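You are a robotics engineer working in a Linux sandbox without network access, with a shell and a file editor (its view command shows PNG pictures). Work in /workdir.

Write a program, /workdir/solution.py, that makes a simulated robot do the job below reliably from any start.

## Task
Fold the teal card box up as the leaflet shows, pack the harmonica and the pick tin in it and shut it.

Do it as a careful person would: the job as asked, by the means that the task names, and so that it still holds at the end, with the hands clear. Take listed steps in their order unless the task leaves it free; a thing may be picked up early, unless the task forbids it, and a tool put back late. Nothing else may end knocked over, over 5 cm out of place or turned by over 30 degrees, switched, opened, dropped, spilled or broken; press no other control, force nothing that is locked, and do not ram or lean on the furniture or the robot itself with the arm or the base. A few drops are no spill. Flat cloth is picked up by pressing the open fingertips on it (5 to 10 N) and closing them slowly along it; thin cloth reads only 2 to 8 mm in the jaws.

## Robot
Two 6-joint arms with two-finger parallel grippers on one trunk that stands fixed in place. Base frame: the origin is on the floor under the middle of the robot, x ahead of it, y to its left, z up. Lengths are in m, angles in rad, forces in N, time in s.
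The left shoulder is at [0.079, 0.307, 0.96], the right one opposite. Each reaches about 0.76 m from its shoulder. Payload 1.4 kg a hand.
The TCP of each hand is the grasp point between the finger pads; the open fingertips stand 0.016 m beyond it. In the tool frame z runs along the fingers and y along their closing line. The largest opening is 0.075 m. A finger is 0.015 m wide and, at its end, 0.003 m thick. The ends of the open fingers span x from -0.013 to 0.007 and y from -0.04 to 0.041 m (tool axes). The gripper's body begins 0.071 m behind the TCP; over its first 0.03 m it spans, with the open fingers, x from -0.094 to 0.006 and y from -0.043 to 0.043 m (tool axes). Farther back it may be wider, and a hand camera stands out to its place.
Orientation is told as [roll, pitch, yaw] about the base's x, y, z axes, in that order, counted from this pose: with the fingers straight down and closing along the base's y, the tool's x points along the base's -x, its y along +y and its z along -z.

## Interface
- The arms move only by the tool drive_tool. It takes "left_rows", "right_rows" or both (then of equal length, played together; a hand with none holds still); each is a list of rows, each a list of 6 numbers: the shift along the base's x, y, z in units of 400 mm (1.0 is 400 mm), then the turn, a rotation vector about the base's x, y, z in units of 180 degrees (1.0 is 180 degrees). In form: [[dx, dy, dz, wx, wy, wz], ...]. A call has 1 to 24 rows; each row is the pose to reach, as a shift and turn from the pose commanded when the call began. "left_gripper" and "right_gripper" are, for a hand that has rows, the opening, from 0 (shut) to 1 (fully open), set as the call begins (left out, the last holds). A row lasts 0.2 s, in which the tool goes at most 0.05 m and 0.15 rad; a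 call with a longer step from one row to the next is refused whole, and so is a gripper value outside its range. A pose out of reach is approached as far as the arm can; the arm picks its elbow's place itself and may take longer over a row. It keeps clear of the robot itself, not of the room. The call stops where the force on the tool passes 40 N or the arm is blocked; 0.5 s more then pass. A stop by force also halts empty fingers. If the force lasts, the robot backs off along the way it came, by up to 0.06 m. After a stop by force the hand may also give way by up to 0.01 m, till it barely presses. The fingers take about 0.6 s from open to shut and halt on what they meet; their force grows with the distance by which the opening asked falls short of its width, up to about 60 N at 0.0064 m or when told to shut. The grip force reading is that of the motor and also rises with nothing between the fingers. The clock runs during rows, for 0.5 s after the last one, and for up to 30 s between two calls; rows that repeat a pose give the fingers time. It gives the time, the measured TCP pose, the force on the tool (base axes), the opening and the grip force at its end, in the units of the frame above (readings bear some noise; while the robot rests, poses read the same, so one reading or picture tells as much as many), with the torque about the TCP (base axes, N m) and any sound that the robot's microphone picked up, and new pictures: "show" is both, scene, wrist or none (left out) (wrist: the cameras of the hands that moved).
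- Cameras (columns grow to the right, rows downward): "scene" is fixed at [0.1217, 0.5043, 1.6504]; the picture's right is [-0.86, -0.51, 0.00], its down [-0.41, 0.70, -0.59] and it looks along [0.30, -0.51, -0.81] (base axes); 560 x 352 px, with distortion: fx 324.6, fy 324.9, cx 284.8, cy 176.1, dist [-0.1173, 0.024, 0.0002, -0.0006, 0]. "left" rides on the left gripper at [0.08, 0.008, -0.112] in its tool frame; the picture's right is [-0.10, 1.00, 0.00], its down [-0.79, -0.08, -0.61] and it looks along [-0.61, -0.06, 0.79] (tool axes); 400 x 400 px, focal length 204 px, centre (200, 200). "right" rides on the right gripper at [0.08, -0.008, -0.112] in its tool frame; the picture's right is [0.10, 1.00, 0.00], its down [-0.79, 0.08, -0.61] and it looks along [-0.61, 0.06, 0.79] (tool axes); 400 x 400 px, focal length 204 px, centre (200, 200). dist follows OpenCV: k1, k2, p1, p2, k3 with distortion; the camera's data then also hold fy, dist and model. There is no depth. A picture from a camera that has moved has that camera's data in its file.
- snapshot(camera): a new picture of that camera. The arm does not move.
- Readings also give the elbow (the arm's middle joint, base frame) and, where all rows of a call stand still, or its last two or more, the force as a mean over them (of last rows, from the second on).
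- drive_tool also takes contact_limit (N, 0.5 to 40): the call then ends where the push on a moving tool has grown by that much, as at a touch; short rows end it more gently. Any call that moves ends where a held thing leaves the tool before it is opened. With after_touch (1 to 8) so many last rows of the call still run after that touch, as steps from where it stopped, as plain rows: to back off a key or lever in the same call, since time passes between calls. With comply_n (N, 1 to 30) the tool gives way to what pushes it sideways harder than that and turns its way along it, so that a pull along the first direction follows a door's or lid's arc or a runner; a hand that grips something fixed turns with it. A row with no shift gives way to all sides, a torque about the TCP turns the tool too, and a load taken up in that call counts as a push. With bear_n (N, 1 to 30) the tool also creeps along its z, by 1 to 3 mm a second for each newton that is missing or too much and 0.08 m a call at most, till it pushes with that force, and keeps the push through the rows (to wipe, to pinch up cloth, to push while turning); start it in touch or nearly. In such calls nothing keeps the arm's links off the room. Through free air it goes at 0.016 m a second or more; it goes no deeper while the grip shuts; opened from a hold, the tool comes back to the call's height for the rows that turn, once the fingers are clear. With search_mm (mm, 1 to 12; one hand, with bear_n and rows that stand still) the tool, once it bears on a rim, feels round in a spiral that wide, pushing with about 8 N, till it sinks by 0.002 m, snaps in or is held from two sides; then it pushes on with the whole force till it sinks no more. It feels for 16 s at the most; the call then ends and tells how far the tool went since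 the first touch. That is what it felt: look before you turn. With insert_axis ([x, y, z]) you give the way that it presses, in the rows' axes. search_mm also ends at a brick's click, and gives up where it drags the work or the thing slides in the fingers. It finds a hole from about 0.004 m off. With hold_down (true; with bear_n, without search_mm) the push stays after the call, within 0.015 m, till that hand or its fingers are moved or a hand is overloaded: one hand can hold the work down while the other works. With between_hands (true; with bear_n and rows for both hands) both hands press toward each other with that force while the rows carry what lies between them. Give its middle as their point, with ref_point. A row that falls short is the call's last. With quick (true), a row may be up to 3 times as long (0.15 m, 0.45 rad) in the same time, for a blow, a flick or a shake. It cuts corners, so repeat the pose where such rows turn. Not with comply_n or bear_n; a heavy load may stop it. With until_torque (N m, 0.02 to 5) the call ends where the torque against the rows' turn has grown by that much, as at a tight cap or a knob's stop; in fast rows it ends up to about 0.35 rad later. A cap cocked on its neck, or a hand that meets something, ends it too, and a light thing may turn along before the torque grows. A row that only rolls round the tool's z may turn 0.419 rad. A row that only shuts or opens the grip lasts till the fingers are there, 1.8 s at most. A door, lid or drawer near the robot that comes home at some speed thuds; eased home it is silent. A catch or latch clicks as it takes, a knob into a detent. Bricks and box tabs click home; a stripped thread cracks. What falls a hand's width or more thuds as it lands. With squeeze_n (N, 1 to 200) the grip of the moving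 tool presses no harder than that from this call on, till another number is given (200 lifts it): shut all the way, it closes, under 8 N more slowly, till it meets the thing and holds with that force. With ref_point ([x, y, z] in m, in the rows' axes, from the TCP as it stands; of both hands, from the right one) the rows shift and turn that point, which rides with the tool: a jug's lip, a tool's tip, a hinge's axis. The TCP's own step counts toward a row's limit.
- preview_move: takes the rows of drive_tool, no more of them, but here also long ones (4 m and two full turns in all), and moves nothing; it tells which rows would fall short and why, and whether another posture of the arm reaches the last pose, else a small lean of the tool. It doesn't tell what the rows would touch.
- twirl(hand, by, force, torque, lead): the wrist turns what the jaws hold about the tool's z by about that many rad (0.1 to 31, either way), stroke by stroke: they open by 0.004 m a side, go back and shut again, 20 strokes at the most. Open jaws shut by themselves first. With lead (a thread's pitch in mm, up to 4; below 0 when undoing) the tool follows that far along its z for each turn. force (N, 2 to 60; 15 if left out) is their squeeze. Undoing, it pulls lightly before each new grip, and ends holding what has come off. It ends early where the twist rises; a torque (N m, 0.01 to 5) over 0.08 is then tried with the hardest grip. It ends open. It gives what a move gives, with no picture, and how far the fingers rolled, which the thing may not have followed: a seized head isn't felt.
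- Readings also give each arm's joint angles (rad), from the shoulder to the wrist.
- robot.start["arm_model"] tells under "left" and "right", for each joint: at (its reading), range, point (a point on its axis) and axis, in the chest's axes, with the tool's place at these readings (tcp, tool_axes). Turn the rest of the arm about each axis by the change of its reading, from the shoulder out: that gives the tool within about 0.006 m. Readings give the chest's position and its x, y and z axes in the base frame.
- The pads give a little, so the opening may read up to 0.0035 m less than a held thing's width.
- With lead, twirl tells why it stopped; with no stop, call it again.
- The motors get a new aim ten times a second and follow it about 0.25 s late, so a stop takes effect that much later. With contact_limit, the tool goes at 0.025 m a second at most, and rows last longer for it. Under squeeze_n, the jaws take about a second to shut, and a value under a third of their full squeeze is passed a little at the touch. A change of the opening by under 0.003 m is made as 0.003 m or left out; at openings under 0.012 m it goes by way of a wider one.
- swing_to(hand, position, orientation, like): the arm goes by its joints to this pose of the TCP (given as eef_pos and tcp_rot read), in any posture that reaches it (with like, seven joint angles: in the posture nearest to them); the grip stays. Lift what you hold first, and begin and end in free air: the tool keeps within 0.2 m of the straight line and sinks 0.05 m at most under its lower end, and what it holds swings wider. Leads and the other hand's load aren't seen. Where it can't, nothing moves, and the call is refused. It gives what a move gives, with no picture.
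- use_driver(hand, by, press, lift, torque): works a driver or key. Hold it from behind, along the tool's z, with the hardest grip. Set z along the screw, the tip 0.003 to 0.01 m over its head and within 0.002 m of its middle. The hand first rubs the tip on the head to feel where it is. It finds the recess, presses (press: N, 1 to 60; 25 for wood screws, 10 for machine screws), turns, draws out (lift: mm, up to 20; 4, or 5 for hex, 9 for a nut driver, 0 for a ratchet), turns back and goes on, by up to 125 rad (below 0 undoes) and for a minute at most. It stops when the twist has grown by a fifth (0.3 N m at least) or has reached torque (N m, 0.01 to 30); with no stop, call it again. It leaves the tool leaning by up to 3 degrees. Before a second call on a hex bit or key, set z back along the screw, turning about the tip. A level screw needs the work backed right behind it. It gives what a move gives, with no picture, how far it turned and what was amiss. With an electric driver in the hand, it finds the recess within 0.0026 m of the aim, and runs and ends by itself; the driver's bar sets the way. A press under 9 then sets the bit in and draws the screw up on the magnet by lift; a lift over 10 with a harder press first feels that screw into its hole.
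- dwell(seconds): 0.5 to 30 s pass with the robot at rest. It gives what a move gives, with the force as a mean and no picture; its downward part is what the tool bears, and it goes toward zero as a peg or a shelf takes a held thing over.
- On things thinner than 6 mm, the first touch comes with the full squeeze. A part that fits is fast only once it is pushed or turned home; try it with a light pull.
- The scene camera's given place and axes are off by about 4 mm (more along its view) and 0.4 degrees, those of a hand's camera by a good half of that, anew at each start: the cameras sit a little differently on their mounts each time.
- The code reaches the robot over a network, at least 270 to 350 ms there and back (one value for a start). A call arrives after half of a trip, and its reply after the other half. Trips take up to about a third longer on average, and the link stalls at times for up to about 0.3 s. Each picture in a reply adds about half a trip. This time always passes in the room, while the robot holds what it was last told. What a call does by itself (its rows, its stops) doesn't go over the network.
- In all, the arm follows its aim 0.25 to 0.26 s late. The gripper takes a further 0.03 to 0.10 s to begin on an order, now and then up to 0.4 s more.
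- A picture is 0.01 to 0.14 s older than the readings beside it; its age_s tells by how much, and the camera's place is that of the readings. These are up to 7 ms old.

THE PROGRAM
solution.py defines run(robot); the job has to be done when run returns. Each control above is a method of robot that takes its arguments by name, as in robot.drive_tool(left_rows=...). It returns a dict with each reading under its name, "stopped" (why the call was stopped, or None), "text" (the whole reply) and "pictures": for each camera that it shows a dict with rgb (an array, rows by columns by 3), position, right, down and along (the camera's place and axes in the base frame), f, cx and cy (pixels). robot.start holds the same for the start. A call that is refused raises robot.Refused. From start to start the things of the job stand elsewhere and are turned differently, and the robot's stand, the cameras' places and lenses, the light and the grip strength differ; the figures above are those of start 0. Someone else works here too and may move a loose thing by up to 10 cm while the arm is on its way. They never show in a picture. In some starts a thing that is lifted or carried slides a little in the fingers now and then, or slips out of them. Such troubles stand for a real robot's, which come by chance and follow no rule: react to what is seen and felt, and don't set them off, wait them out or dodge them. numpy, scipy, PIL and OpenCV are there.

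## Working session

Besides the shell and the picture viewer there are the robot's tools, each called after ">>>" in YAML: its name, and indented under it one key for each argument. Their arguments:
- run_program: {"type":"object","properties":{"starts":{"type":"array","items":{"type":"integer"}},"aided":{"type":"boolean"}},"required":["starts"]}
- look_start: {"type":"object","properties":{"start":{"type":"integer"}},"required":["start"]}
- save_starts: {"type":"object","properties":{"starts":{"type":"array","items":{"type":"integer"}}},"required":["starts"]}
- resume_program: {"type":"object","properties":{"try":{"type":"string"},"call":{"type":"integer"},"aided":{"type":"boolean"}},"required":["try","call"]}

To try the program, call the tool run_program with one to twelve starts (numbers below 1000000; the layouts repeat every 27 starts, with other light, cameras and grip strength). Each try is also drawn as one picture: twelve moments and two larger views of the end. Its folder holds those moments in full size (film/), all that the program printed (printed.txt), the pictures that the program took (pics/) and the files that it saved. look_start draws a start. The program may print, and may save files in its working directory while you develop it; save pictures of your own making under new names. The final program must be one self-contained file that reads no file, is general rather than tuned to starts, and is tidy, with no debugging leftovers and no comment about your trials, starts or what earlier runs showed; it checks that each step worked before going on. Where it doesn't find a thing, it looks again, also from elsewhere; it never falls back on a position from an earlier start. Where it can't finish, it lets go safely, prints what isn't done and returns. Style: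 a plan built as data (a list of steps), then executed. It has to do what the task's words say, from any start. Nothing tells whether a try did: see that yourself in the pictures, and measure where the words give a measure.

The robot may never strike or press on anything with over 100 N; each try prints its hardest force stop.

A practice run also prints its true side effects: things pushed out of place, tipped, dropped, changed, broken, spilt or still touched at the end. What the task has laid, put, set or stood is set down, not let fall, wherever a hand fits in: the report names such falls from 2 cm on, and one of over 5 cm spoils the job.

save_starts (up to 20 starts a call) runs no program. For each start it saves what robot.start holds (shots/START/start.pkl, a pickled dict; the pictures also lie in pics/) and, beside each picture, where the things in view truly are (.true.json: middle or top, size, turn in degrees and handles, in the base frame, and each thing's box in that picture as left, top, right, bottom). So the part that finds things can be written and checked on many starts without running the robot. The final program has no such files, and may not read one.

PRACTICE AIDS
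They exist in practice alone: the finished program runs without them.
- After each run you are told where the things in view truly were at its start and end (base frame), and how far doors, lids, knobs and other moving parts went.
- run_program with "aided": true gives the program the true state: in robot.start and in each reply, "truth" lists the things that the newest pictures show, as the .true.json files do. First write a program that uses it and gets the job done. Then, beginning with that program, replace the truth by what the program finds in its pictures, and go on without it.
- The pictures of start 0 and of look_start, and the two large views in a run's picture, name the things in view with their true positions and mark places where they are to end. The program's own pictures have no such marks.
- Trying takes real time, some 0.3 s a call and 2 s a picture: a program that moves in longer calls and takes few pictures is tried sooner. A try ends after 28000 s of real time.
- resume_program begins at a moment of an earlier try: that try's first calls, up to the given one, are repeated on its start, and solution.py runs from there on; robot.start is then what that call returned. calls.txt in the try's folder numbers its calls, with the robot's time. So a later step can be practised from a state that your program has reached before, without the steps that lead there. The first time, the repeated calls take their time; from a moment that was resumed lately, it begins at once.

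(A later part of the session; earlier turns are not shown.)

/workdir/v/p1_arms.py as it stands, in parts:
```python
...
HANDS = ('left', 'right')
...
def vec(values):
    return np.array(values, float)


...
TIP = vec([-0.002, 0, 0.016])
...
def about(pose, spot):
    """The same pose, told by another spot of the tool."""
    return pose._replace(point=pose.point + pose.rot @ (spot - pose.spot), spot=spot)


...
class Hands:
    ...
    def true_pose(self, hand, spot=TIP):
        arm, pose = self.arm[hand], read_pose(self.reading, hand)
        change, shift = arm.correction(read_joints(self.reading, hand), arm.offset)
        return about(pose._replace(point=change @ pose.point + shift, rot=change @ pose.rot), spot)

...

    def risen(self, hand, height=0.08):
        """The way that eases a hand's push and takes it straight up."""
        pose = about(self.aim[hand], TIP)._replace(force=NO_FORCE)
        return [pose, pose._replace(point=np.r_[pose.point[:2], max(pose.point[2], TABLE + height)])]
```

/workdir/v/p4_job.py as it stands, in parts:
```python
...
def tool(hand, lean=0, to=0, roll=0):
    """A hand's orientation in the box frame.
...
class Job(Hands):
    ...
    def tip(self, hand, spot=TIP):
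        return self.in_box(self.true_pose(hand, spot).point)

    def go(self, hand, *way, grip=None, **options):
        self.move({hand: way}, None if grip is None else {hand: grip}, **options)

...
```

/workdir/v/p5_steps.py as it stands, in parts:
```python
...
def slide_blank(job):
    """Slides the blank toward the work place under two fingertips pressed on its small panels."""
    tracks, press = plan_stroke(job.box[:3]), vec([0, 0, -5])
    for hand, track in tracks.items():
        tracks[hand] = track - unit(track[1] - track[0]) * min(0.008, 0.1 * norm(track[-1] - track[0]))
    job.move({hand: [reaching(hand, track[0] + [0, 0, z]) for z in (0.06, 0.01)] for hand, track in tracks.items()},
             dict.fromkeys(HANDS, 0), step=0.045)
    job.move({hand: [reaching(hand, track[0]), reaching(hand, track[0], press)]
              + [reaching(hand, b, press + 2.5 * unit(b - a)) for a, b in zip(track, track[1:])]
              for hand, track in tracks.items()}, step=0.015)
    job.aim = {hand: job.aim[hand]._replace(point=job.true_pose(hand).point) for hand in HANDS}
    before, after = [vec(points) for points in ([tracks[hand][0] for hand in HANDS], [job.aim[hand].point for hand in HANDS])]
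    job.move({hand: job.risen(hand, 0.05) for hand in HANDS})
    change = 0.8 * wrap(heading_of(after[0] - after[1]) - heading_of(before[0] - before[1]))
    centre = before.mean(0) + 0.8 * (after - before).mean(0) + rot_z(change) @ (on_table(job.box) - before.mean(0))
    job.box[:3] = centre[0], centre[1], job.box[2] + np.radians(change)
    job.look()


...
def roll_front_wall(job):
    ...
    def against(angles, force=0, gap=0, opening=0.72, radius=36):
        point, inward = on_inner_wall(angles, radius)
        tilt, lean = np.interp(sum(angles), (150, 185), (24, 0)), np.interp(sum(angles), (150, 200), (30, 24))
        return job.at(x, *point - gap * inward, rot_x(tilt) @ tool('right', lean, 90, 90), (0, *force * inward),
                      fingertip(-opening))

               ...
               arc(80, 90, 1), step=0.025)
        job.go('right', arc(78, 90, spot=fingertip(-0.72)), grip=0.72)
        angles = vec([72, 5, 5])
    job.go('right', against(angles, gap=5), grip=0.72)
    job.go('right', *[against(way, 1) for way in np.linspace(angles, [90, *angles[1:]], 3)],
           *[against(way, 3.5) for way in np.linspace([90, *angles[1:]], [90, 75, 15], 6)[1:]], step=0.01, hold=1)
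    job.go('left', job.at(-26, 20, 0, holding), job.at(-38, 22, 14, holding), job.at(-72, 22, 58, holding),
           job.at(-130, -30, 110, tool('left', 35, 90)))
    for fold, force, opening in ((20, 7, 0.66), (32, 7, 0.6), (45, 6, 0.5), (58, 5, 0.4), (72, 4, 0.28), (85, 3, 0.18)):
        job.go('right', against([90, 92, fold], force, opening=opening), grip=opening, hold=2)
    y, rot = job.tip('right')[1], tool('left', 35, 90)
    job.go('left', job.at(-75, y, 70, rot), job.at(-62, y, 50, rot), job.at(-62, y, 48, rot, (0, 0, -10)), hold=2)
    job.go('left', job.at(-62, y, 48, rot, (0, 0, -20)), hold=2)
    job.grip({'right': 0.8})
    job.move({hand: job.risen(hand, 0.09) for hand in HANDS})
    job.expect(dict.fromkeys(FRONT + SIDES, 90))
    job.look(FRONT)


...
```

>>> resume_program:
  try: "062_start3"
  call: 153
  aided: true

```text
start 3: the program ran to its end; ended at 349 s after 45 calls; force stops 0; side effects: none; picture: runs/064_start3/film.png
truly, at the start (base frame, m): teal card box middle [0.485, -0.059, 0.751], turned -90.0 degrees; harmonica middle [0.492, 0.273, 0.76], turned 141.0 degrees; teal card box inside top [0.487, -0.059, 0.753], turned -90.0 degrees; pick tin middle [0.522, -0.254, 0.759], turned -83.0 degrees; teal card box right front ear middle [0.402, -0.168, 0.751], turned to -0.0 degrees (shut 90.0, open 0.0); red plug middle [0.612, -0.483, 0.757], turned 90.0 degrees; red plug middle [0.612, -0.441, 0.757], turned 90.0 degrees; green plug middle [0.612, -0.524, 0.757], turned 90.0 degrees; green plug middle [0.612, -0.566, 0.757], turned 90.0 degrees
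truly, at the end (base frame, m): teal card box middle [0.392, -0.006, 0.752], turned -91.0 degrees; harmonica middle [0.492, 0.273, 0.76], turned 141.0 degrees; teal card box inside top [0.393, -0.006, 0.753], turned -91.0 degrees; pick tin middle [0.522, -0.254, 0.759], turned -83.0 degrees; teal card box right side middle [0.39, -0.093, 0.775], turned to 89.2 degrees (shut 90.0, open 0.0); teal card box left side middle [0.394, 0.081, 0.775], turned to 89.2 degrees (shut 90.0, open 0.0); teal card box right back ear middle [0.446, -0.068, 0.775], turned to 84.1 degrees (shut 90.0, open 0.0); teal card box left back ear middle [0.451, 0.053, 0.775], turned to 79.0 degrees (shut 90.0, open 0.0); teal card box wall top middle [0.338, -0.005, 0.799], turned to 89.0 degrees (shut 90.0, open 0.0); teal card box right lid wing middle [0.547, -0.109, 0.752], turned to 0.1 degrees (shut 90.0, open 0.0); teal card box inner wall middle [0.342, -0.005, 0.775], turned to 90.1 degrees (shut 90.0, open 0.0); teal card box front wall middle [0.335, -0.005, 0.775], turned to 89.4 degrees (shut 90.0, open 0.0); teal card box left lid wing middle [0.552, 0.089, 0.752], turned to 0.1 degrees (shut 90.0, open 0.0); teal card box back wall middle [0.472, -0.008, 0.752], turned to -0.0 degrees (shut 90.0, open 0.0); teal card box lid middle [0.547, -0.01, 0.752], turned to 0.0 degrees (shut 90.0, open 0.0); teal card box lid flap middle [0.617, -0.011, 0.752], turned to -0.0 degrees (shut 90.0, open 0.0)
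truly, parts that move: teal card box right front ear turns from 90 (shut) to 0 (open) degrees: -0 at the start, -0 to 104.5 on the way, 89.6 at the end; teal card box right side turns from 90 (shut) to 0 (open) degrees: 82.7 at the start, 81.4 to 90 on the way, 89.2 at the end; teal card box left side turns from 90 (shut) to 0 (open) degrees: 86.7 at the start, 83.4 to 90 on the way, 89.2 at the end; teal card box right back ear turns from 90 (shut) to 0 (open) degrees: 84.8 at the start, 84.1 to 84.8 on the way, 84.1 at the end; teal card box left back ear turns from 90 (shut) to 0 (open) degrees: 79.1 at the start, 79 to 79.1 on the way, 79 at the end; teal card box left front ear turns from 90 (shut) to 0 (open) degrees: 83 at the start, 83 to 106.8 on the way, 89.6 at the end; teal card box left lid wing turns from 90 (shut) to 0 (open) degrees: 0.1 at the start, 0.1 to 0.1 on the way, 0.1 at the end; teal card box right lid wing turns from 90 (shut) to 0 (open) degrees: 0 at the start, 0 to 0.2 on the way, 0.1 at the end
```

```bash
cd /workdir; v/L 064 . 220
```

```text
##### /workdir/runs/064_start3
== [153] roll the front wall over and lock it (real 0s)
#154 299s l -30,20,-1 aim -26,20,0 f 0,0,-18 w0.0 | r 17,-172,93 aim 16,-168,95 f 0,0,0 w0.0 | 
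      spy (411,0,-90.0)  
#157 304s r 15,-73,88 aim 16,-72,89 f 0,1,0 w0.0 | 
      spy (411,0,-90.0) ls=84 rfe=87 lfe=87 fw=76 wt=8 iw=7 
#159 305s r 13,-78,88 aim 16,-75,88 f 0,0,0 w53.4 | 
      spy (411,0,-90.0) ls=84 rfe=87 lfe=87 fw=76 wt=6 iw=6 
#161 308s r 19,-88,81 aim 16,-84,86 f 0,0,0 w53.4 | 
      spy (411,0,-90.0) ls=84 lfe=86 fw=68 wt=4 iw=4 
#163 312s r 19,-21,56 aim 16,-14,50 f 0,0,-4 w53.3 | 
      spy (411,0,-90.0) ls=83 rfe=104 lfe=106 fw=92 wt=57 iw=28 
  !! {'hands': '21@3/14'}
#165 317s l -130,-32,107 aim -130,-30,110 f 0,0,0 w0.0 | 
      spy (411,0,-90.0) ls=84 rfe=104 lfe=105 fw=92 wt=59 iw=28 
#167 319s r 18,-25,47 aim 16,-16,35 f 0,-3,-6 w49.3 | 
      spy (411,0,-90.0) rs=85 rfe=101 lfe=101 fw=91 wt=52 iw=51 
#169 321s r 27,-50,12 aim 16,-19,28 f 0,-4,-6 w45.5 | 
      spy (389,-7,-90.0) rs=90 ls=90 lfe=90 fw=88 wt=97 iw=51 
#171 323s r 26,-58,8 aim 16,-25,21 f 0,-4,-4 w37.8 | 
      spy (380,-9,-91.0) rs=90 ls=90 lfe=90 fw=89 wt=97 iw=50 
#173 325s r 27,-64,5 aim 16,-31,16 f 0,-4,-3 w28.9 | 
      spy (382,-10,-91.0) rs=90 ls=90 lfe=90 fw=89 wt=96 iw=63 
#175 327s r 25,-66,6 aim 16,-39,13 f 0,-4,-1 w20.5 |  stopped in row 3 (right hand): the held thing left the tool; the commanded pose is now the measured one
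      spy (387,-8,-91.0) rs=88 rfe=91 lfe=90 fw=90 wt=76 iw=91 1
#177 328s l -131,-30,109 aim -130,-30,110 f 0,0,0 w0.0 | r 24,-65,6 aim 16,-39,13 f 0,-4,-1 w20.2 | 
      spy (387,-8,-91.0) rs=88 rfe=91 fw=90 wt=76 iw=91 
#180 331s r 21,-69,6 aim 16,-47,11 f 0,-3,-0 w13.5 |  stopped in row 3 (right hand): the held thing left the tool; the commanded pose is now the measured one
      spy (391,-5,-92.0) rs=89 rfe=90 fw=90 wt=80 iw=100 
#182 332s l -130,-31,109 aim -130,-30,110 f 0,0,0 w0.0 | r 22,-70,5 aim 16,-47,11 f 0,-3,-0 w13.5 | 
      spy (391,-5,-92.0) rs=89 rfe=90 lfe=90 fw=90 wt=80 iw=99 
#185 336s l -68,-80,46 aim -62,-77,48 f 0,0,-10 w0.0 |  heard: click, click
      spy (391,-5,-92.0) rs=89 rfe=90 fw=90 wt=83 iw=96 
#187 338s l -69,-80,44 aim -62,-77,48 f 0,0,-20 w0.0 | 
      spy (391,-5,-92.0) rs=89 ls=89 rfe=90 fw=90 wt=89 iw=90 
#189 341s r 21,-77,8 aim 16,-47,11 f 0,-3,-0 w60.2 | 
      spy (391,-5,-91.0) rs=89 ls=89 rfe=90 fw=90 wt=89 iw=90 
#191 343s l -63,-79,87 aim -62,-77,90 f 0,0,0 w0.0 | r 16,-53,86 aim 16,-54,90 f 0,0,0 w60.2 | 
      spy (392,-6,-91.0) rs=89 ls=89 rfe=90 fw=89 wt=89 iw=90 
#194 347s l -140,10,131 aim -140,10,130 f 0,0,0 w0.0 | r 139,10,129 aim 140,10,130 f 0,0,0 w0.0 | 
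      spy (392,-6,-91.0) rfe=90 
   TRUE (392,-6,-91.0) rs=89 ls=89 rbe=84 lbe=79 fw=89 wt=89 iw=90  
   err (19.0,6.0,1.0) [0.0s] 
real 73s
```

```bash
cd /workdir; python3 - <<'E'
p='v/p5_steps.py'; s=open(p).read()
s=s.replace("""    for fold, force, opening in ((20, 7, 0.66), (32, 7, 0.6), (45, 6, 0.5), (58, 5, 0.4), (72, 4, 0.28), (85, 3, 0.18)):
        job.go('right', against([90, 92, fold], force, opening=opening), grip=opening, hold=2)
    y, rot = job.tip('right')[1], tool('left', 35, 90)
""","""    for fold, force, opening in ((10, 7, 0.68), (25, 8, 0.6), (42, 8, 0.5), (55, 6, 0.4), (70, 4, 0.28), (82, 3, 0.18)):
        pose = against([90, 92, fold], opening=opening)._replace(force=vec([0, 0, -force]))
        job.go('right', pose, grip=opening, hold=2)
    job.settle('right')
    y, rot = job.tip('right')[1], tool('left', 35, 90)
""")
s=s.replace("""    job.aim = {hand: job.aim[hand]._replace(point=job.true_pose(hand).point) for hand in HANDS}
""","""    job.settle(*HANDS)
""")
open(p,'w').write(s)
p='v/p1_arms.py'; s=open(p).read()
s=s.replace("""    def risen(self""","""    def settle(self, *hands):
        \"\"\"Lets the next move start from where the fingertips have got to.\"\"\"
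        for hand in hands:
            self.aim[hand] = about(self.aim[hand], TIP)._replace(point=self.true_pose(hand).point)

    def risen(self""")
open(p,'w').write(s)
E
v/mk "use_truth=True,item_truth=True,tries=1,resume='/workdir/runs/062_start3/state_153.pkl',spy=['roll']"
```

```text
(no output)
```

>>> resume_program:
  try: "062_start3"
  call: 153
  aided: true

```text
start 3: the program ran to its end; ended at 555 s after 151 calls; force stops 0; side effects: harmonica was dropped, not set down; harmonica was let fall 5 cm into its place; picture: runs/065_start3/film.png
truly, at the start (base frame, m): teal card box middle [0.485, -0.059, 0.751], turned -90.0 degrees; harmonica middle [0.492, 0.273, 0.76], turned 141.0 degrees; teal card box inside top [0.487, -0.059, 0.753], turned -90.0 degrees; pick tin middle [0.522, -0.254, 0.759], turned -83.0 degrees; teal card box right front ear middle [0.402, -0.168, 0.751], turned to -0.0 degrees (shut 90.0, open 0.0); red plug middle [0.612, -0.483, 0.757], turned 90.0 degrees; red plug middle [0.612, -0.441, 0.757], turned 90.0 degrees; green plug middle [0.612, -0.524, 0.757], turned 90.0 degrees; green plug middle [0.612, -0.566, 0.757], turned 90.0 degrees
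truly, at the end (base frame, m): teal card box middle [0.387, -0.018, 0.751], turned -2.0 degrees; harmonica middle [0.358, 0.0, 0.763], turned -159.0 degrees; teal card box inside top [0.387, -0.017, 0.753], turned -2.0 degrees; pick tin middle [0.431, -0.028, 0.762], turned 49.0 degrees; teal card box lid flap middle [0.389, 0.054, 0.898], turned to 51.6 degrees (shut 90.0, open 0.0); teal card box lid middle [0.389, 0.071, 0.836], turned to 48.2 degrees (shut 90.0, open 0.0); teal card box right lid wing middle [0.47, 0.051, 0.838], turned to 93.3 degrees (shut 90.0, open 0.0); teal card box left lid wing middle [0.306, 0.056, 0.838], turned to 87.5 degrees (shut 90.0, open 0.0); teal card box wall top middle [0.385, -0.072, 0.799], turned to 81.5 degrees (shut 90.0, open 0.0); teal card box back wall middle [0.389, 0.055, 0.768], turned to 43.6 degrees (shut 90.0, open 0.0); teal card box front wall middle [0.385, -0.075, 0.775], turned to 89.4 degrees (shut 90.0, open 0.0); teal card box right back ear middle [0.449, 0.035, 0.775], turned to 85.4 degrees (shut 90.0, open 0.0); teal card box left back ear middle [0.328, 0.039, 0.775], turned to 85.5 degrees (shut 90.0, open 0.0); teal card box right side middle [0.474, -0.021, 0.775], turned to 89.1 degrees (shut 90.0, open 0.0); teal card box left side middle [0.3, -0.016, 0.775], turned to 89.2 degrees (shut 90.0, open 0.0); red plug middle [0.612, -0.441, 0.757], turned 90.0 degrees
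truly, parts that move: teal card box right front ear turns from 90 (shut) to 0 (open) degrees: -0 at the start, -0 to 104.8 on the way, 89.6 at the end; teal card box right side turns from 90 (shut) to 0 (open) degrees: 82.7 at the start, 81.3 to 89.4 on the way, 89.1 at the end; teal card box left side turns from 90 (shut) to 0 (open) degrees: 86.7 at the start, 83.4 to 89.3 on the way, 89.2 at the end; teal card box right back ear turns from 90 (shut) to 0 (open) degrees: 84.8 at the start, 83.9 to 90.1 on the way, 85.4 at the end; teal card box left back ear turns from 90 (shut) to 0 (open) degrees: 79.1 at the start, 79 to 90.1 on the way, 85.5 at the end; teal card box left front ear turns from 90 (shut) to 0 (open) degrees: 83 at the start, 83 to 107.1 on the way, 89.6 at the end; teal card box left lid wing turns from 90 (shut) to 0 (open) degrees: 0.1 at the start, 0.1 to 172 on the way, 87.5 at the end; teal card box right lid wing turns from 90 (shut) to 0 (open) degrees: 0 at the start, 0 to 172 on the way, 93.3 at the end
FAILED shut the lid
```

```bash
cd /workdir; v/L 065 . 200 | tail -n +14
```

```text
#165 317s l -130,-32,108 aim -130,-30,110 f 0,0,0 w0.0 | 
      spy (411,0,-90.0) ls=84 rfe=105 lfe=105 fw=92 wt=59 iw=27 
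#167 319s r 20,-22,51 aim 16,-14,41 f 0,0,-7 w50.2 | 
      spy (411,0,-90.0) rfe=104 lfe=104 fw=91 wt=58 iw=36 
#169 321s r 22,-27,24 aim 16,-17,32 f 0,0,-8 w45.3 | 
      spy (401,-1,-90.0) rs=88 rfe=89 lfe=89 fw=87 wt=78 iw=53 
#171 323s r 27,-37,5 aim 16,-23,23 f 0,0,-8 w37.6 | 
      spy (397,-11,-92.0) rs=89 ls=89 rfe=90 lfe=90 fw=89 wt=90 iw=53 
#173 326s r 27,-41,4 aim 16,-29,17 f 0,0,-6 w29.7 | 
      spy (402,-11,-92.0) rs=89 rfe=90 lfe=90 fw=88 wt=84 iw=72 
#175 328s r 25,-44,5 aim 16,-38,13 f 0,0,-4 w19.8 |  stopped in row 2 (right hand): the held thing left the tool; the commanded pose is now the measured one
      spy (407,-10,-92.0) rs=88 rfe=90 lfe=90 fw=89 wt=80 iw=87 
#177 330s l -130,-32,108 aim -130,-30,110 f 0,0,0 w0.0 | r 25,-44,4 aim 16,-38,13 f 0,0,-4 w19.8 | 
      spy (407,-10,-92.0) rs=88 rfe=90 lfe=90 fw=89 wt=80 iw=87 
#180 332s r 22,-49,5 aim 16,-45,11 f 0,0,-3 w14.0 |  stopped in row 3 (right hand): the held thing left the tool; the commanded pose is now the measured one
      spy (412,-8,-91.0) rs=88 rfe=90 lfe=90 fw=90 wt=74 iw=104 
#182 333s l -129,-31,109 aim -130,-30,110 f 0,0,0 w0.0 | r 23,-48,5 aim 16,-45,11 f 0,0,-3 w14.0 | 
      spy (411,-8,-91.0) rs=88 rfe=90 fw=90 wt=75 iw=104 
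#185 337s l -68,-58,46 aim -62,-55,48 f 0,0,-10 w0.0 |  heard: click, click
      spy (411,-8,-91.0) rs=89 rfe=90 fw=90 wt=81 iw=98 
#187 339s l -69,-59,44 aim -62,-55,48 f 0,0,-20 w0.0 | 
      spy (411,-8,-91.0) rs=89 ls=89 rfe=90 fw=90 wt=86 iw=93 
#189 342s r 25,-65,5 aim 23,-55,5 f 0,0,-3 w59.4 | 
      spy (412,-7,-90.0) rs=89 ls=89 rfe=90 fw=90 wt=87 iw=92 
#191 344s l -63,-58,87 aim -62,-55,90 f 0,0,0 w0.0 | r 22,-55,86 aim 23,-55,90 f 0,0,0 w59.6 | 
      spy (412,-8,-90.0) rs=89 ls=89 rfe=90 fw=89 wt=87 iw=92 
#194 348s l -141,9,127 aim -140,10,130 f 0,0,0 w0.0 | r 138,9,131 aim 140,10,130 f 0,0,0 w0.0 | 
      spy (412,-8,-90.0) rfe=90 wt=87 iw=92 
   TRUE (412,-8,-90.0) rs=89 ls=89 rbe=84 lbe=79 fw=89 wt=87 iw=92  
   err (-1.0,8.0,0.0) wt+3 [0.0s] 
== [198] fold the back wall up (real 60s)
#199 354s l -85,25,23 aim -87,25,20 f 0,0,0 w30.0 | r 87,28,23 aim 87,25,20 f 0,0,0 w30.0 | 
#200 356s l -86,26,23 aim -87,25,20 f 0,0,0 w2.1 | r 88,26,22 aim 87,25,20 f 0,0,0 w2.1 | 
#201 361s l -88,20,44 aim -87,17,42 f 0,0,0 w2.1 | r 87,23,47 aim 87,17,42 f 0,0,0 w2.1 | 
#202 364s l -90,24,21 aim -87,25,20 f 0,0,0 w2.1 | r 85,27,23 aim 87,25,20 f 0,0,0 w2.1 | 
#203 367s l -89,24,21 aim -87,25,20 f 0,0,0 w30.1 | r 85,27,23 aim 87,25,20 f 0,0,0 w30.1 | 
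#204 368s l -88,23,86 aim -88,25,90 f 0,0,0 w30.1 | r 88,22,89 aim 88,25,90 f 0,0,0 w30.1 | 
#205 371s l -140,9,129 aim -140,10,130 f 0,0,0 w0.0 | r 141,11,131 aim 140,10,130 f 0,0,0 w0.0 | 
   TRUE (367,0,-90.0) rs=89 ls=89 rbe=84 lbe=84 fw=89 wt=83 iw=96 bw=22 l=6  
   err (-2.0,0.0,0.0) lbe-5 wt+4 iw-4 bw+4 l-6 [0.0s] 
== [207] fold the left wing (real 82s)
#208 376s l -108,170,12 aim -108,168,5 f 0,0,0 w0.0 | 
#209 380s r -1,136,-2 aim -5,142,1 f 0,0,-17 w0.0 | 
#210 384s l -51,165,2 aim -52,168,4 f 1,-0,-12 w0.0 | 
#211 387s l -133,148,116 aim -135,148,120 f 0,0,0 w0.0 | 
#212 389s r -2,134,117 aim -5,136,123 f 0,0,0 w0.0 | 
#213 392s l -139,9,128 aim -140,10,130 f 0,0,0 w0.0 | r 138,10,129 aim 140,10,130 f 0,0,0 w0.0 | 
   TRUE (361,-1,-90.0) rs=89 ls=89 rbe=84 lbe=84 fw=89 wt=83 iw=96 bw=20 l=4 llw=94  
   err (6.0,1.0,0.0) [0.0s] 
== [215] fold the right wing (real 97s)
#216 396s r 107,171,9 aim 108,168,5 f 0,0,0 w0.0 | 
#217 400s l -1,134,-2 aim 5,142,1 f 0,0,-17 w0.0 | 
#218 404s r 56,168,2 aim 52,168,4 f -1,0,-12 w0.0 | 
#219 407s r 134,148,117 aim 135,148,120 f 0,0,0 w0.0 | 
#220 410s l 6,137,114 aim 5,137,119 f 0,0,0 w0.0 | 
#221 412s l -137,8,129 aim -140,10,130 f 0,0,0 w0.0 | r 140,11,128 aim 140,10,130 f 0,0,0 w0.0 | 
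   TRUE (356,-1,-90.0) rs=89 ls=89 rbe=84 lbe=84 fw=89 wt=83 iw=96 bw=20 l=4 rlw=94 llw=94  
   err (5.0,0.0,0.0) [0.0s] 
== [223] fold the lid flap (real 112s)
#224 415s l -151,59,171 aim -150,60,170 f 0,0,0 w0.0 | 
#225 418s r 49,-51,27 aim 50,-53,26 f 0,0,0 w34.0 | 
#226 420s r 49,-51,27 aim 50,-53,26 f 0,0,0 w8.7 | 
#227 421s r 50,-51,26 aim 50,-53,26 f 0,0,-3 w8.7 | 
#228 424s l -30,251,48 aim -30,250,41 f 0,0,0 w60.2 | 
#229 428s l -30,79,172 aim -30,70,166 f 0,-1,0 w60.3 | 
#230 429s l -31,69,168 aim -30,70,166 f 0,-1,0 w41.4 | 
#231 430s l -30,69,167 aim -30,70,166 f 0,-1,0 w22.5 | 
#232 432s l -30,69,168 aim -30,70,166 f 0,-1,0 w2.1 | 
#233 437s l -31,128,124 aim -30,127,126 f 0,0,0 w2.0 | 
#234 439s l -30,154,129 aim -30,152,127 f 0,0,0 w2.0 | 
#235 441s l -29,154,129 aim -30,152,127 f 0,0,0 w22.0 | 
#236 444s l -116,69,188 aim -120,70,190 f 0,0,0 w22.0 | 
#237 445s r 49,-52,27 aim 50,-53,26 f 0,0,0 w8.7 | 
#238 446s r 49,-53,27 aim 50,-53,26 f 0,0,0 w33.7 | 
#239 448s r 51,-53,92 aim 50,-53,95 f 0,0,0 w33.7 | 
#240 450s l -139,11,130 aim -140,10,130 f 0,0,0 w0.0 | r 139,9,130 aim 140,10,130 f 0,0,0 w0.0 | 
   TRUE (359,-1,-91.0) rs=89 ls=89 rbe=85 lbe=85 fw=89 wt=82 iw=97 bw=34 l=8 lf=58 rlw=94 llw=94  
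   err (-3.0,0.0,1.0) bw+6 l-4 [0.0s] 
== [242] pack the harmonica (real 150s)
#243 454s l -273,129,77 aim -276,128,75 f 0,0,0 w55.5 | 
   ITEM harmonica [0.492, 0.273, 0.76] 141.0 0 in box -276,128,10
#245 456s l -275,129,5 aim -276,128,3 f 0,0,0 w55.5 | 
#246 458s l -275,129,5 aim -276,128,3 f 0,0,0 w26.5 | 
#247 460s l -275,126,52 aim -276,128,60 f 0,0,0 w26.5 | 
  !! {'hands': '2@9/10'}
#248 463s l -28,16,60 aim -23,13,60 f 0,0,0 w26.5 |  left hand out of reach, approached as far as the arm can: row 10 (row 10: the arm would meet the other arm; short by 0.007 m and 0.017 rad)
  !! {'hands': '2@6/7'}
#249 464s l -28,17,60 aim -23,13,2 f 0,0,-1 w26.5 |  left hand out of reach, approached as far as the arm can: row 1 (row 1: the arm would meet the other arm; short by 0.013 m and 0.017 rad)
  !! {'hands': '2@0/4'}
#250 466s l -28,17,60 aim -23,13,2 f 0,0,-1 w35.5 |  left hand out of reach, approached as far as the arm can: row 1 (row 1: the arm would meet the other arm; short by 0.028 m and 0.0 rad)
  !! {'hands': '2@0/4'}
#251 467s l -26,18,64 aim -21,14,90 f 0,0,0 w35.5 |  left hand out of reach, approached as far as the arm can: row 1 (row 1: the arm would meet the other arm; short by 0.031 m and 0.0 rad)
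   ITEM harmonica [0.376, 0.03, 0.763] 115.0 0 in box -31,16,13
  !! {'hands': '20@0/3'}
#253 469s l -142,7,124 aim -140,8,130 f 0,0,0 w0.0 | r 138,11,130 aim 140,12,130 f 0,0,0 w0.0 | 
#254 470s swing l 368,140,876 
   TRUE (359,-1,-91.0) rs=89 ls=89 rbe=85 lbe=85 fw=89 wt=82 iw=97 bw=34 l=8 lf=58 rlw=94 llw=94  
   err (0.0,0.0,0.0) [0.0s] 
== [256] pack the pick tin (real 167s)
#257 474s r 250,166,79 aim 250,167,75 f 0,0,0 w74.7 | 
   ITEM pick tin [0.522, -0.254, 0.759] -83.0 0 in box 250,167,9
#259 477s r 249,168,7 aim 250,167,3 f 0,0,0 w74.7 | 
#260 479s r 250,168,6 aim 250,167,3 f 0,0,0 w48.5 | 
#261 481s r 251,167,58 aim 250,167,60 f 0,0,0 w48.5 | 
#262 484s r 45,-9,55 aim 45,-6,60 f 0,0,0 w48.5 | 
  !! {'hands': '20@6/7'}
#263 486s r 43,-6,4 aim 45,-6,2 f 0,0,-1 w48.5 | 
  !! {'hands': '20@0/4'}
#264 488s r 43,-7,5 aim 45,-6,2 f 0,0,-1 w58.5 | 
  !! {'hands': '22@3/4'}
#265 490s r 45,-7,87 aim 44,-6,90 f 0,0,0 w58.5 | 
   ITEM pick tin [0.352, -0.045, 0.762] -40.0 0 in box 44,-6,12
#267 492s l -141,7,127 aim -140,8,130 f 0,0,0 w0.0 | r 140,13,129 aim 140,12,130 f 0,0,0 w0.0 | 
   TRUE (359,-1,-91.0) rs=89 ls=89 rbe=85 lbe=85 fw=89 wt=82 iw=97 bw=34 l=8 lf=58 rlw=94 llw=94  
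   err (0.0,0.0,0.0) [0.0s] 
== [269] turn the box (real 187s)
#270 494s r 288,32,146 aim 289,31,150 f 0,0,0 w0.0 | 
#271 497s l -22,-53,30 aim -20,-53,26 f 0,0,0 w34.0 | 
#272 499s l -21,-54,29 aim -20,-53,26 f 0,0,0 w8.7 | 
#273 503s l 70,5,30 aim 72,7,26 f 0,0,0 w8.7 | 
#274 504s l -22,-51,30 aim -20,-53,26 f 0,0,0 w8.7 | 
#275 506s l -21,-51,30 aim -20,-53,26 f 0,0,0 w33.7 | 
#276 508s l -20,-52,91 aim -20,-53,95 f 0,0,0 w33.7 | 
#277 509s l -21,-50,145 aim -20,-53,150 f 0,0,0 w33.7 | 
#278 512s l 8,141,172 aim 10,140,175 f 0,0,0 w0.0 | r 10,-137,177 aim 10,-140,175 f 0,0,0 w0.0 | 
   TRUE (387,-18,0.0) rs=89 ls=89 rbe=85 lbe=85 fw=89 wt=82 iw=98 bw=34 l=8 lf=58 rlw=94 llw=94  
   err (-2.0,-2.0,0.0) [0.0s] 
== [280] shut the lid (real 208s)
#281 516s l 50,180,182 aim 50,180,180 f 0,0,0 w74.8 | r 87,-40,124 aim 87,-40,120 f 0,0,0 w0.0 | 
#282 518s r 91,-17,43 aim 87,-14,48 f 1,0,-14 w0.0 | 
#283 520s l 51,163,57 aim 50,162,54 f 0,0,0 w74.8 | 
#284 523s l 47,56,116 aim 50,57,118 f 0,-2,0 w74.7 | 
#285 526s l 46,4,90 aim 50,4,96 f 0,-2,-4 w74.9 | 
#286 529s r 48,-48,122 aim 50,-47,124 f 0,0,0 w0.0 | 
#287 530s l 45,2,87 aim 50,2,94 f 0,-3,-4 w74.8 | r 48,-45,98 aim 50,-45,102 f 0,2,-3 w0.0 | 
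#288 532s l 45,-2,83 aim 50,-2,89 f 0,-4,-4 w74.7 | r 48,-44,85 aim 50,-44,88 f 0,4,-3 w0.0 | 
  !! {'hands': '12@1/2'}
#289 533s l 45,-7,77 aim 50,-6,83 f 0,-5,-4 w74.9 | r 48,-42,74 aim 50,-43,74 f 0,5,-1 w0.0 | 
  !! {'hands': '9@1/2'}
#290 534s l 45,-6,73 aim 50,-10,75 f 0,-5,-5 w74.6 | r 52,-42,71 aim 50,-44,61 f 0,5,-1 w0.0 | 
  !! {'hands': '12@0/1'}
#291 535s l 45,-7,72 aim 50,-12,68 f 0,-4,-6 w74.6 | r 53,-45,61 aim 50,-46,51 f 0,4,-0 w0.0 | 
#292 537s l 45,-9,57 aim 50,-14,61 f 0,0,-5 w74.9 | r 47,-74,63 aim 50,-75,66 f 0,0,0 w0.0 | 
#293 539s l 45,-10,53 aim 50,-15,48 f 0,0,-7 w74.9 | 
#294 540s l 45,-10,53 aim 50,-15,48 f 0,0,-8 w74.9 | 
#295 541s l 45,-10,52 aim 50,-15,48 f 0,0,-8 w74.9 | 
#296 542s l 45,-10,52 aim 50,-15,48 f 0,0,-9 w74.9 | 
#297 545s l 47,-10,58 aim 50,-10,60 f 0,0,0 w74.8 | 
#298 546s l 48,31,118 aim 50,30,120 f 0,0,0 w74.8 | r 47,-74,117 aim 50,-75,120 f 0,0,0 w0.0 | 
#299 549s l 9,140,128 aim 10,140,130 f 0,0,0 w0.0 | r 11,-140,129 aim 10,-140,130 f 0,0,0 w0.0 | 
   TRUE (387,-18,-2.0) rs=89 ls=89 rbe=85 lbe=86 fw=89 wt=82 iw=98 bw=44 l=48 lf=52 rlw=93 llw=88  
   err (0.0,0.0,2.0) bw+46 l+42 lf+36 llw+3 [0.0s] 
FAILED shut the lid
PRINT FAILED shut the lid
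#302 551s l 4,140,128 aim 5,140,130 f 0,0,0 w0.0 | r 15,-139,129 aim 15,-140,130 f 0,0,0 w0.0 | 
#303 553s l 4,140,128 aim 5,140,130 f 0,0,0 w26.0 | r 15,-139,129 aim 15,-140,130 f 0,0,0 w26.0 | 
#304 554s l 4,140,128 aim 5,140,130 f 0,0,0 w26.0 | r 15,-139,129 aim 15,-140,130 f 0,0,0 w26.0 | 
real 257s
```

```bash
cd /workdir; for r in 056 057 058; do echo "## $r"; cut -c1-190 runs/${r}_start3/log.txt | grep -v snap | tail -45; done; sed -n '/^def run/,$p' runs/058_start3/solution.py | head -40; sed -n '/^def close/,$p' w/steps.py
```

```text
## 056
#302 r 49,-53,27 e -1,0,1 F 1,-4,2 w8.7 
#303 r 49,-53,27 e -1,0,1 F 0,-0,2 w33.7 
#304 r 51,-55,87 e 1,-2,-3 F -1,1,-3 w33.7 
#305 r 246,-3,141 e -4,-3,1 F 2,4,0 w33.7 
#306 l -57,-29,172 e 3,1,2 F 2,4,1 w22.0 
#307 l -18,-53,31 e 2,0,5 F -2,-2,2 w34.0 
#308 l -19,-53,29 e 1,-0,3 F -0,-1,1 w8.8 
#309 l -19,-53,29 e 1,-0,3 F -1,-1,1 w8.8 
#310 l 70,6,30 e -2,-1,4 F -1,-1,1 w8.8 
#311 l -21,-51,30 e -0,2,4 F -1,3,1 w8.8 
#312 l -20,-52,30 e -0,1,4 F -1,2,1 w33.8 
#313 l -18,-53,86 e 2,0,-4 F -2,4,-2 w33.8 
   T wt=88 iw=91 fw=89 ls=89 rfe=90 lbe=86 rs=90 bw=38 rbe=85 llw=95 rlw=95 lf=59 ([0.386, -0.018, 0.751], 0.0, 0)
== turned done at call 315
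#316 l -21,-55,177 e 0,0,-3 F -4,7,-4 w33.8 
#317 l 48,211,154 e -2,-0,0 F -9,-3,-1 w75.0 
#318 r 87,-14,64 e 1,0,4 F -2,-0,2 w0.0 
#319 r 94,-17,43 e 24,27,64 F 2,1,15 w0.0 
   T rs=90 lf=59 rbe=86 wt=88 iw=91 fw=89 rlw=95 bw=38 lbe=86 ls=89 ([0.386, -0.018, 0.752], 0.0, 0)
#321 l 50,190,38 e -1,3,4 F 4,1,1 w75.0 
   T rs=90 lf=59 rlw=95 rbe=86 wt=88 fw=89 bw=38 ls=89 ([0.386, -0.018, 0.752], 0.0, 0)
   tip [ 49. 161.  67.]
#323 l 47,81,86 e -2,3,-4 F -0,2,0 w75.0 
   T rs=90 l=6 rlw=95 rbe=89 wt=88 bw=88 lf=59 fw=89 ls=89 ([0.386, -0.018, 0.752], 0.0, 0)
   tip [ 47.  55. 117.]
#325 l 47,60,91 e 1,5,2 F 0,2,2 w74.9 
   T rs=90 l=16 rlw=95 rbe=90 lf=59 bw=91 wt=88 fw=89 ls=89 ([0.386, -0.018, 0.752], 0.0, 0)
   tip [ 46.  34. 123.]
#327 l 46,44,82 e 2,3,6 F 0,2,1 w74.9 
   T rs=90 rlw=95 l=29 rbe=90 bw=91 wt=88 lf=59 fw=89 ls=89 ([0.386, -0.018, 0.752], 0.0, 0)
   tip [ 46.  18. 113.]
#329 l 47,33,74 e 3,-1,8 F -5,3,2 w75.0 
   T rlw=95 rs=90 l=40 rbe=90 bw=90 wt=88 lf=59 fw=89 ls=89 ([0.386, -0.018, 0.751], 0.0, 0)
   tip [ 46.   6. 105.]
#331 l 46,31,67 e 4,-4,15 F 3,-0,1 w75.0 
   T rlw=95 rs=90 l=48 rbe=90 bw=90 wt=88 lf=59 fw=89 ls=89 ([0.386, -0.018, 0.751], 0.0, 0)
   tip [46.  3. 95.]
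== over done at call 332
#333 r 98,-84,79 e -1,1,-6 F -2,0,-1 w0.0 
   T rlw=95 l=47 rbe=90 bw=90 rs=90 lf=59 wt=88 fw=89 ls=89 ([0.385, -0.019, 0.751], 0.0, 0)
   tip [47.  4. 95.]
   T rlw=95 l=47 rbe=90 bw=90 rs=90 lf=59 wt=88 fw=89 ls=89 ([0.385, -0.019, 0.751], 0.0, 0)
== low done at call 335
## 057
#336 r 47,-45,122 e -3,1,-2 F 2,-1,0 w0.0 
   T lf=59 rlw=95 l=47 rbe=90 bw=90 rs=90 wt=88 iw=91 fw=89 lbe=90 llw=95 ls=89 ([0.385, -0.019, 0.751], 0.0, 0)
   tips [48.  4. 94.] [ 47. -45. 122.]
#338 l 46,29,63 e 3,-1,7 F -6,3,2 w75.0 r 48,-44,99 e 1,-0,6 F 2,-1,3 w0.0 
   T lf=71 rlw=95 l=52 rbe=90 bw=90 wt=88 rs=90 iw=91 fw=89 lbe=90 llw=95 ls=89 ([0.385, -0.02, 0.751], 0.0, 0)
   tips [46.  1. 90.] [ 48. -43.  99.]
     aim 40 72 [50.  2. 94.] [ 50. -45. 102.]
  !! hands 16 0 [ 1. 16. 32.]
#340 l 46,28,60 e 3,7,3 F -7,6,2 w75.0 r 48,-42,86 e 2,-5,5 F 2,-2,1 w0.0 
   T lf=88 rlw=95 l=56 rbe=90 wt=88 bw=90 rs=90 iw=91 fw=89 lbe=90 llw=95 ls=89 ([0.385, -0.02, 0.751], 0.0, 0)
   tips [46. -3. 86.] [ 48. -42.  86.]
     aim 35 88 [50. -2. 89.] [ 50. -44.  88.]
  !! hands -2 0 [-6.  2. 11.]
#342 l 46,25,58 e 4,16,0 F -4,8,1 w75.0 r 48,-38,77 e 4,-13,-1 F -2,-4,2 w0.0 
   T lf=108 rlw=95 l=61 rbe=90 wt=88 bw=90 rs=90 iw=91 fw=89 lbe=90 llw=95 ls=89 ([0.385, -0.02, 0.751], 0.0, 0)
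   tips [46. -7. 82.] [ 48. -38.  77.]
     aim 30 103 [50. -5. 84.] [ 50. -42.  76.]
  !! hands -3 0 [-9. -3. -4.]
#344 l 46,23,56 e 4,23,0 F -2,7,2 w75.0 r 49,-36,68 e 4,-16,-6 F -2,-5,2 w0.0 
   T lf=122 rlw=95 l=66 rbe=90 wt=88 bw=90 rs=90 iw=91 fw=89 lbe=90 llw=95 ls=89 ([0.385, -0.02, 0.751], 0.0, 0)
   tips [ 46. -12.  77.] [ 49. -36.  68.]
     aim 23 108 [50. -9. 76.] [ 50. -42.  63.]
  !! hands -4 0 [-12.   4. -11.]
#346 l 46,18,53 e 4,21,3 F -5,7,3 w75.0 r 48,-35,59 e 3,-14,-8 F 6,-4,-2 w0.0 
   T lf=138 rlw=95 wt=88 l=70 rbe=90 iw=91 fw=89 rs=90 bw=90 lbe=90 llw=95 ls=89 ([0.385, -0.024, 0.751], 0.0, 0)
   tips [ 46. -15.  72.] [ 48. -31.  59.]
     aim 17 106 [ 50. -12.  69.] [ 50. -44.  53.]
== tucked done at call 347
## 058
   tips [47.  4. 94.] [ 48. -46. 123.]
#338 l 47,29,63 e 4,-1,7 F -1,0,1 w75.0 r 49,-45,99 e 2,-1,6 F -3,-2,2 w0.0 
   T lf=70 l=52 bw=90 rs=90 wt=88 fw=89 ls=89 ([0.385, -0.02, 0.751], 0.0, 0)
   tips [47.  1. 90.] [ 49. -44.  99.]
     aim 40 72 [50.  2. 94.] [ 50. -45. 102.]
  !! hands 18 0 [-10.  17.  34.]
#340 l 46,28,60 e 4,6,4 F -2,4,1 w75.0 r 48,-43,85 e 2,-5,4 F 0,-2,2 w0.0 
   T lf=86 l=57 wt=88 bw=90 rs=90 fw=89 ls=89 ([0.385, -0.02, 0.751], 0.0, 0)
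   tips [46. -3. 86.] [ 48. -43.  85.]
     aim 35 88 [50. -2. 89.] [ 50. -44.  88.]
  !! hands 7 0 [-8.  7. 23.]
#342 l 47,26,58 e 4,9,5 F -1,4,2 w75.0 r 50,-41,77 e 4,-10,1 F -0,-3,-0 w0.0 
   T lf=100 l=62 wt=88 bw=90 rs=90 fw=89 ls=89 ([0.385, -0.02, 0.751], 0.0, 0)
   tips [46. -7. 81.] [ 50. -41.  77.]
     aim 29 102 [50. -6. 83.] [ 50. -43.  74.]
  !! hands 4 0 [-8.  6. 19.]
#344 l 46,26,52 e 5,11,7 F -2,5,4 w75.0 r 50,-41,66 e 3,-11,-2 F -1,-4,2 w0.0 
   T lf=101 l=72 wt=88 bw=88 rs=90 fw=89 ls=89 None
   tips [ 46. -10.  72.] [ 50. -41.  66.]
     aim 22 105 [ 50. -10.  75.] [ 50. -44.  61.]
  !! hands 6 0 [-7.  5. 22.]
#346 l 46,26,45 e 6,10,9 F -3,4,4 w75.0 r 50,-43,55 e 3,-10,-3 F -1,-3,1 w0.0 
   T wt=88 l=83 lf=93 fw=89 bw=86 ls=89 None
   tips [ 46. -11.  61.] [ 50. -43.  55.]
     aim 16 103 [ 50. -12.  68.] [ 50. -46.  51.]
== tucked done at call 347
#348 l 45,31,35 e 6,-7,12 F 1,-0,0 w75.0 r 48,-72,63 e -2,-1,-3 F 5,1,-3 w0.0 
   T l=92 rs=90 bw=87 wt=88 fw=89 lf=87 ls=89 ([0.384, -0.018, 0.751], 1.0, 0)
   tips [ 47. -10.  48.] [ 48. -75.  63.]
#350 l 46,29,34 e 7,-9,20 F -7,5,5 w75.0 
   T l=96 rs=90 bw=88 wt=89 fw=89 lf=84 ls=90 ([0.384, -0.018, 0.751], 1.0, 0)
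   tips [ 46. -11.  42.] [ 48. -75.  63.]
#352 l 45,29,33 e 19,-24,43 F 3,0,12 w75.0 
   T l=96 rs=90 bw=88 wt=89 fw=89 lf=84 ls=90 None
   tips [ 45. -11.  41.] [ 48. -75.  63.]
== pressed done at call 353
#354 l 45,29,33 e 19,-24,43 F 0,1,12 w75.0 
   T l=96 rs=90 bw=88 wt=89 fw=89 lf=84 ls=90 None
   tips [ 45. -11.  41.] [ 48. -75.  63.]
#356 l 50,48,118 e -0,-1,-2 F 8,-6,0 w75.0 
   T wt=89 fw=89 lf=84 l=96 rs=90 bw=88 ls=90 ([0.384, -0.018, 0.751], 1.0, 0)
   tips [ 50.   9. 128.] [ 48. -75.  63.]
#358 l 50,48,117 e -0,-1,-2 F 2,-2,-1 w75.0 
   T wt=89 fw=89 lf=84 l=96 rs=90 bw=88 ls=90 None
   tips [ 50.   9. 128.] [ 48. -75.  63.]
def run(robot):
    w=World(robot); w.load('/workdir/runs/056_start3/state_335.pkl')
    tuck(w)
    w.save()
```

View /workdir/runs/065_start3/film.png

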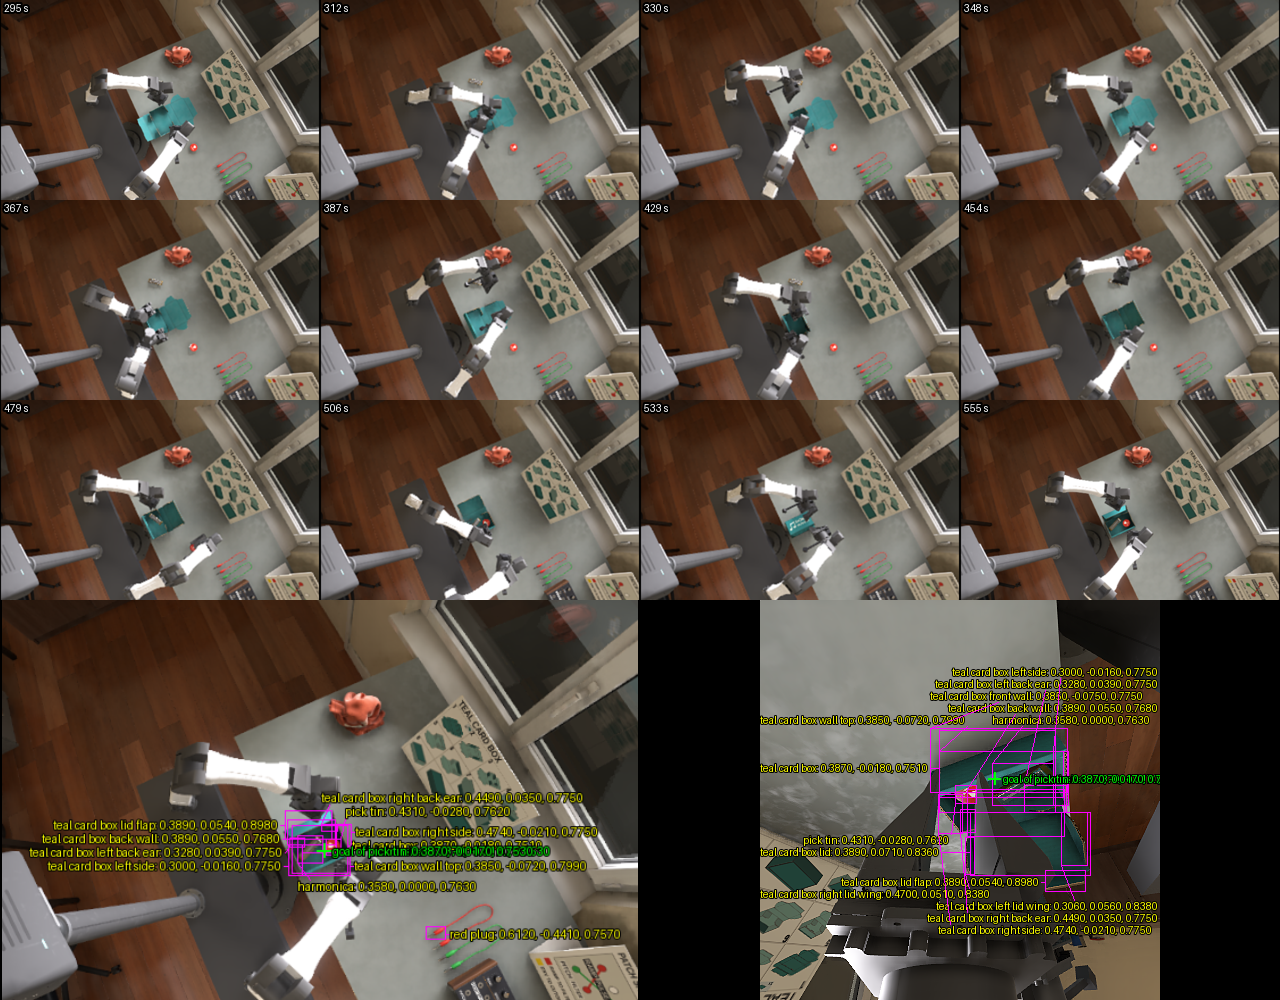

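```bash
cd /workdir; v/mk "use_truth=True,item_truth=True,tries=1,resume='/workdir/runs/065_start3/state_280.pkl',spy=['shut']"; grep -n "^2[78][0-9] " runs/065_start3/calls.txt | head -20; head -3 runs/065_start3/calls.txt;  tail -3 runs/065_start3/calls.txt
```

```text
270:270 494.5 s drive_tool
271:271 497.0 s drive_tool
272:272 499.1 s drive_tool
273:273 503.0 s drive_tool
274:274 504.0 s drive_tool
275:275 505.9 s drive_tool
276:276 507.5 s drive_tool
277:277 509.0 s drive_tool
278:278 511.7 s drive_tool
279:279 512.0 s snapshot
280:280 512.5 s snapshot
281:281 515.7 s drive_tool
282:282 518.2 s drive_tool
283:283 520.1 s drive_tool
284:284 522.6 s drive_tool
285:285 525.7 s drive_tool
286:286 529.0 s drive_tool
287:287 530.5 s drive_tool
288:288 531.8 s drive_tool
289:289 533.1 s drive_tool
1 1.5 s swing_to
2 3.1 s swing_to
3 4.8 s drive_tool
302 551.3 s drive_tool
303 553.2 s drive_tool
304 554.4 s drive_tool
```

>>> resume_program:
  try: "065_start3"
  call: 280
  aided: true

```text
start 3: the program ran to its end; ended at 573 s after 58 calls; force stops 0; side effects: harmonica was dropped, not set down; harmonica was let fall 5 cm into its place; picture: runs/066_start3/film.png
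truly, at the start (base frame, m): teal card box middle [0.485, -0.059, 0.751], turned -90.0 degrees; harmonica middle [0.492, 0.273, 0.76], turned 141.0 degrees; teal card box inside top [0.487, -0.059, 0.753], turned -90.0 degrees; pick tin middle [0.522, -0.254, 0.759], turned -83.0 degrees; teal card box right front ear middle [0.402, -0.168, 0.751], turned to -0.0 degrees (shut 90.0, open 0.0); red plug middle [0.612, -0.483, 0.757], turned 90.0 degrees; red plug middle [0.612, -0.441, 0.757], turned 90.0 degrees; green plug middle [0.612, -0.524, 0.757], turned 90.0 degrees; green plug middle [0.612, -0.566, 0.757], turned 90.0 degrees
truly, at the end (base frame, m): teal card box middle [0.386, -0.039, 0.751], turned -9.0 degrees; harmonica middle [0.359, -0.017, 0.763], turned -165.0 degrees; teal card box inside top [0.387, -0.038, 0.753], turned -9.0 degrees; pick tin middle [0.429, -0.053, 0.762], turned 42.0 degrees; teal card box lid middle [0.4, 0.043, 0.84], turned to 42.4 degrees (shut 90.0, open 0.0); teal card box lid flap middle [0.397, 0.023, 0.899], turned to 60.5 degrees (shut 90.0, open 0.0); teal card box wall top middle [0.378, -0.092, 0.799], turned to 81.3 degrees (shut 90.0, open 0.0); teal card box left lid wing middle [0.317, 0.039, 0.841], turned to 93.4 degrees (shut 90.0, open 0.0); teal card box front wall middle [0.377, -0.095, 0.775], turned to 89.4 degrees (shut 90.0, open 0.0); teal card box right lid wing middle [0.477, 0.013, 0.841], turned to 92.8 degrees (shut 90.0, open 0.0); teal card box back wall middle [0.398, 0.031, 0.77], turned to 50.9 degrees (shut 90.0, open 0.0); teal card box left back ear middle [0.336, 0.025, 0.775], turned to 86.2 degrees (shut 90.0, open 0.0); teal card box right back ear middle [0.455, 0.005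, 0.775], turned to 86.5 degrees (shut 90.0, open 0.0); teal card box right side middle [0.472, -0.053, 0.775], turned to 89.4 degrees (shut 90.0, open 0.0); teal card box left side middle [0.301, -0.025, 0.775], turned to 89.0 degrees (shut 90.0, open 0.0); red plug middle [0.612, -0.441, 0.757], turned 90.0 degrees
truly, parts that move: teal card box right front ear turns from 90 (shut) to 0 (open) degrees: -0 at the start, -0 to 104.8 on the way, 89.6 at the end; teal card box right side turns from 90 (shut) to 0 (open) degrees: 82.7 at the start, 81.3 to 89.5 on the way, 89.4 at the end; teal card box left side turns from 90 (shut) to 0 (open) degrees: 86.7 at the start, 83.4 to 89.1 on the way, 89 at the end; teal card box right back ear turns from 90 (shut) to 0 (open) degrees: 84.8 at the start, 83.9 to 90 on the way, 86.5 at the end; teal card box left back ear turns from 90 (shut) to 0 (open) degrees: 79.1 at the start, 79 to 90 on the way, 86.2 at the end; teal card box left front ear turns from 90 (shut) to 0 (open) degrees: 83 at the start, 83 to 107.1 on the way, 89.6 at the end; teal card box left lid wing turns from 90 (shut) to 0 (open) degrees: 0.1 at the start, 0.1 to 172 on the way, 93.4 at the end; teal card box right lid wing turns from 90 (shut) to 0 (open) degrees: 0 at the start, 0 to 172 on the way, 92.8 at the end
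FAILED shut the lid
```

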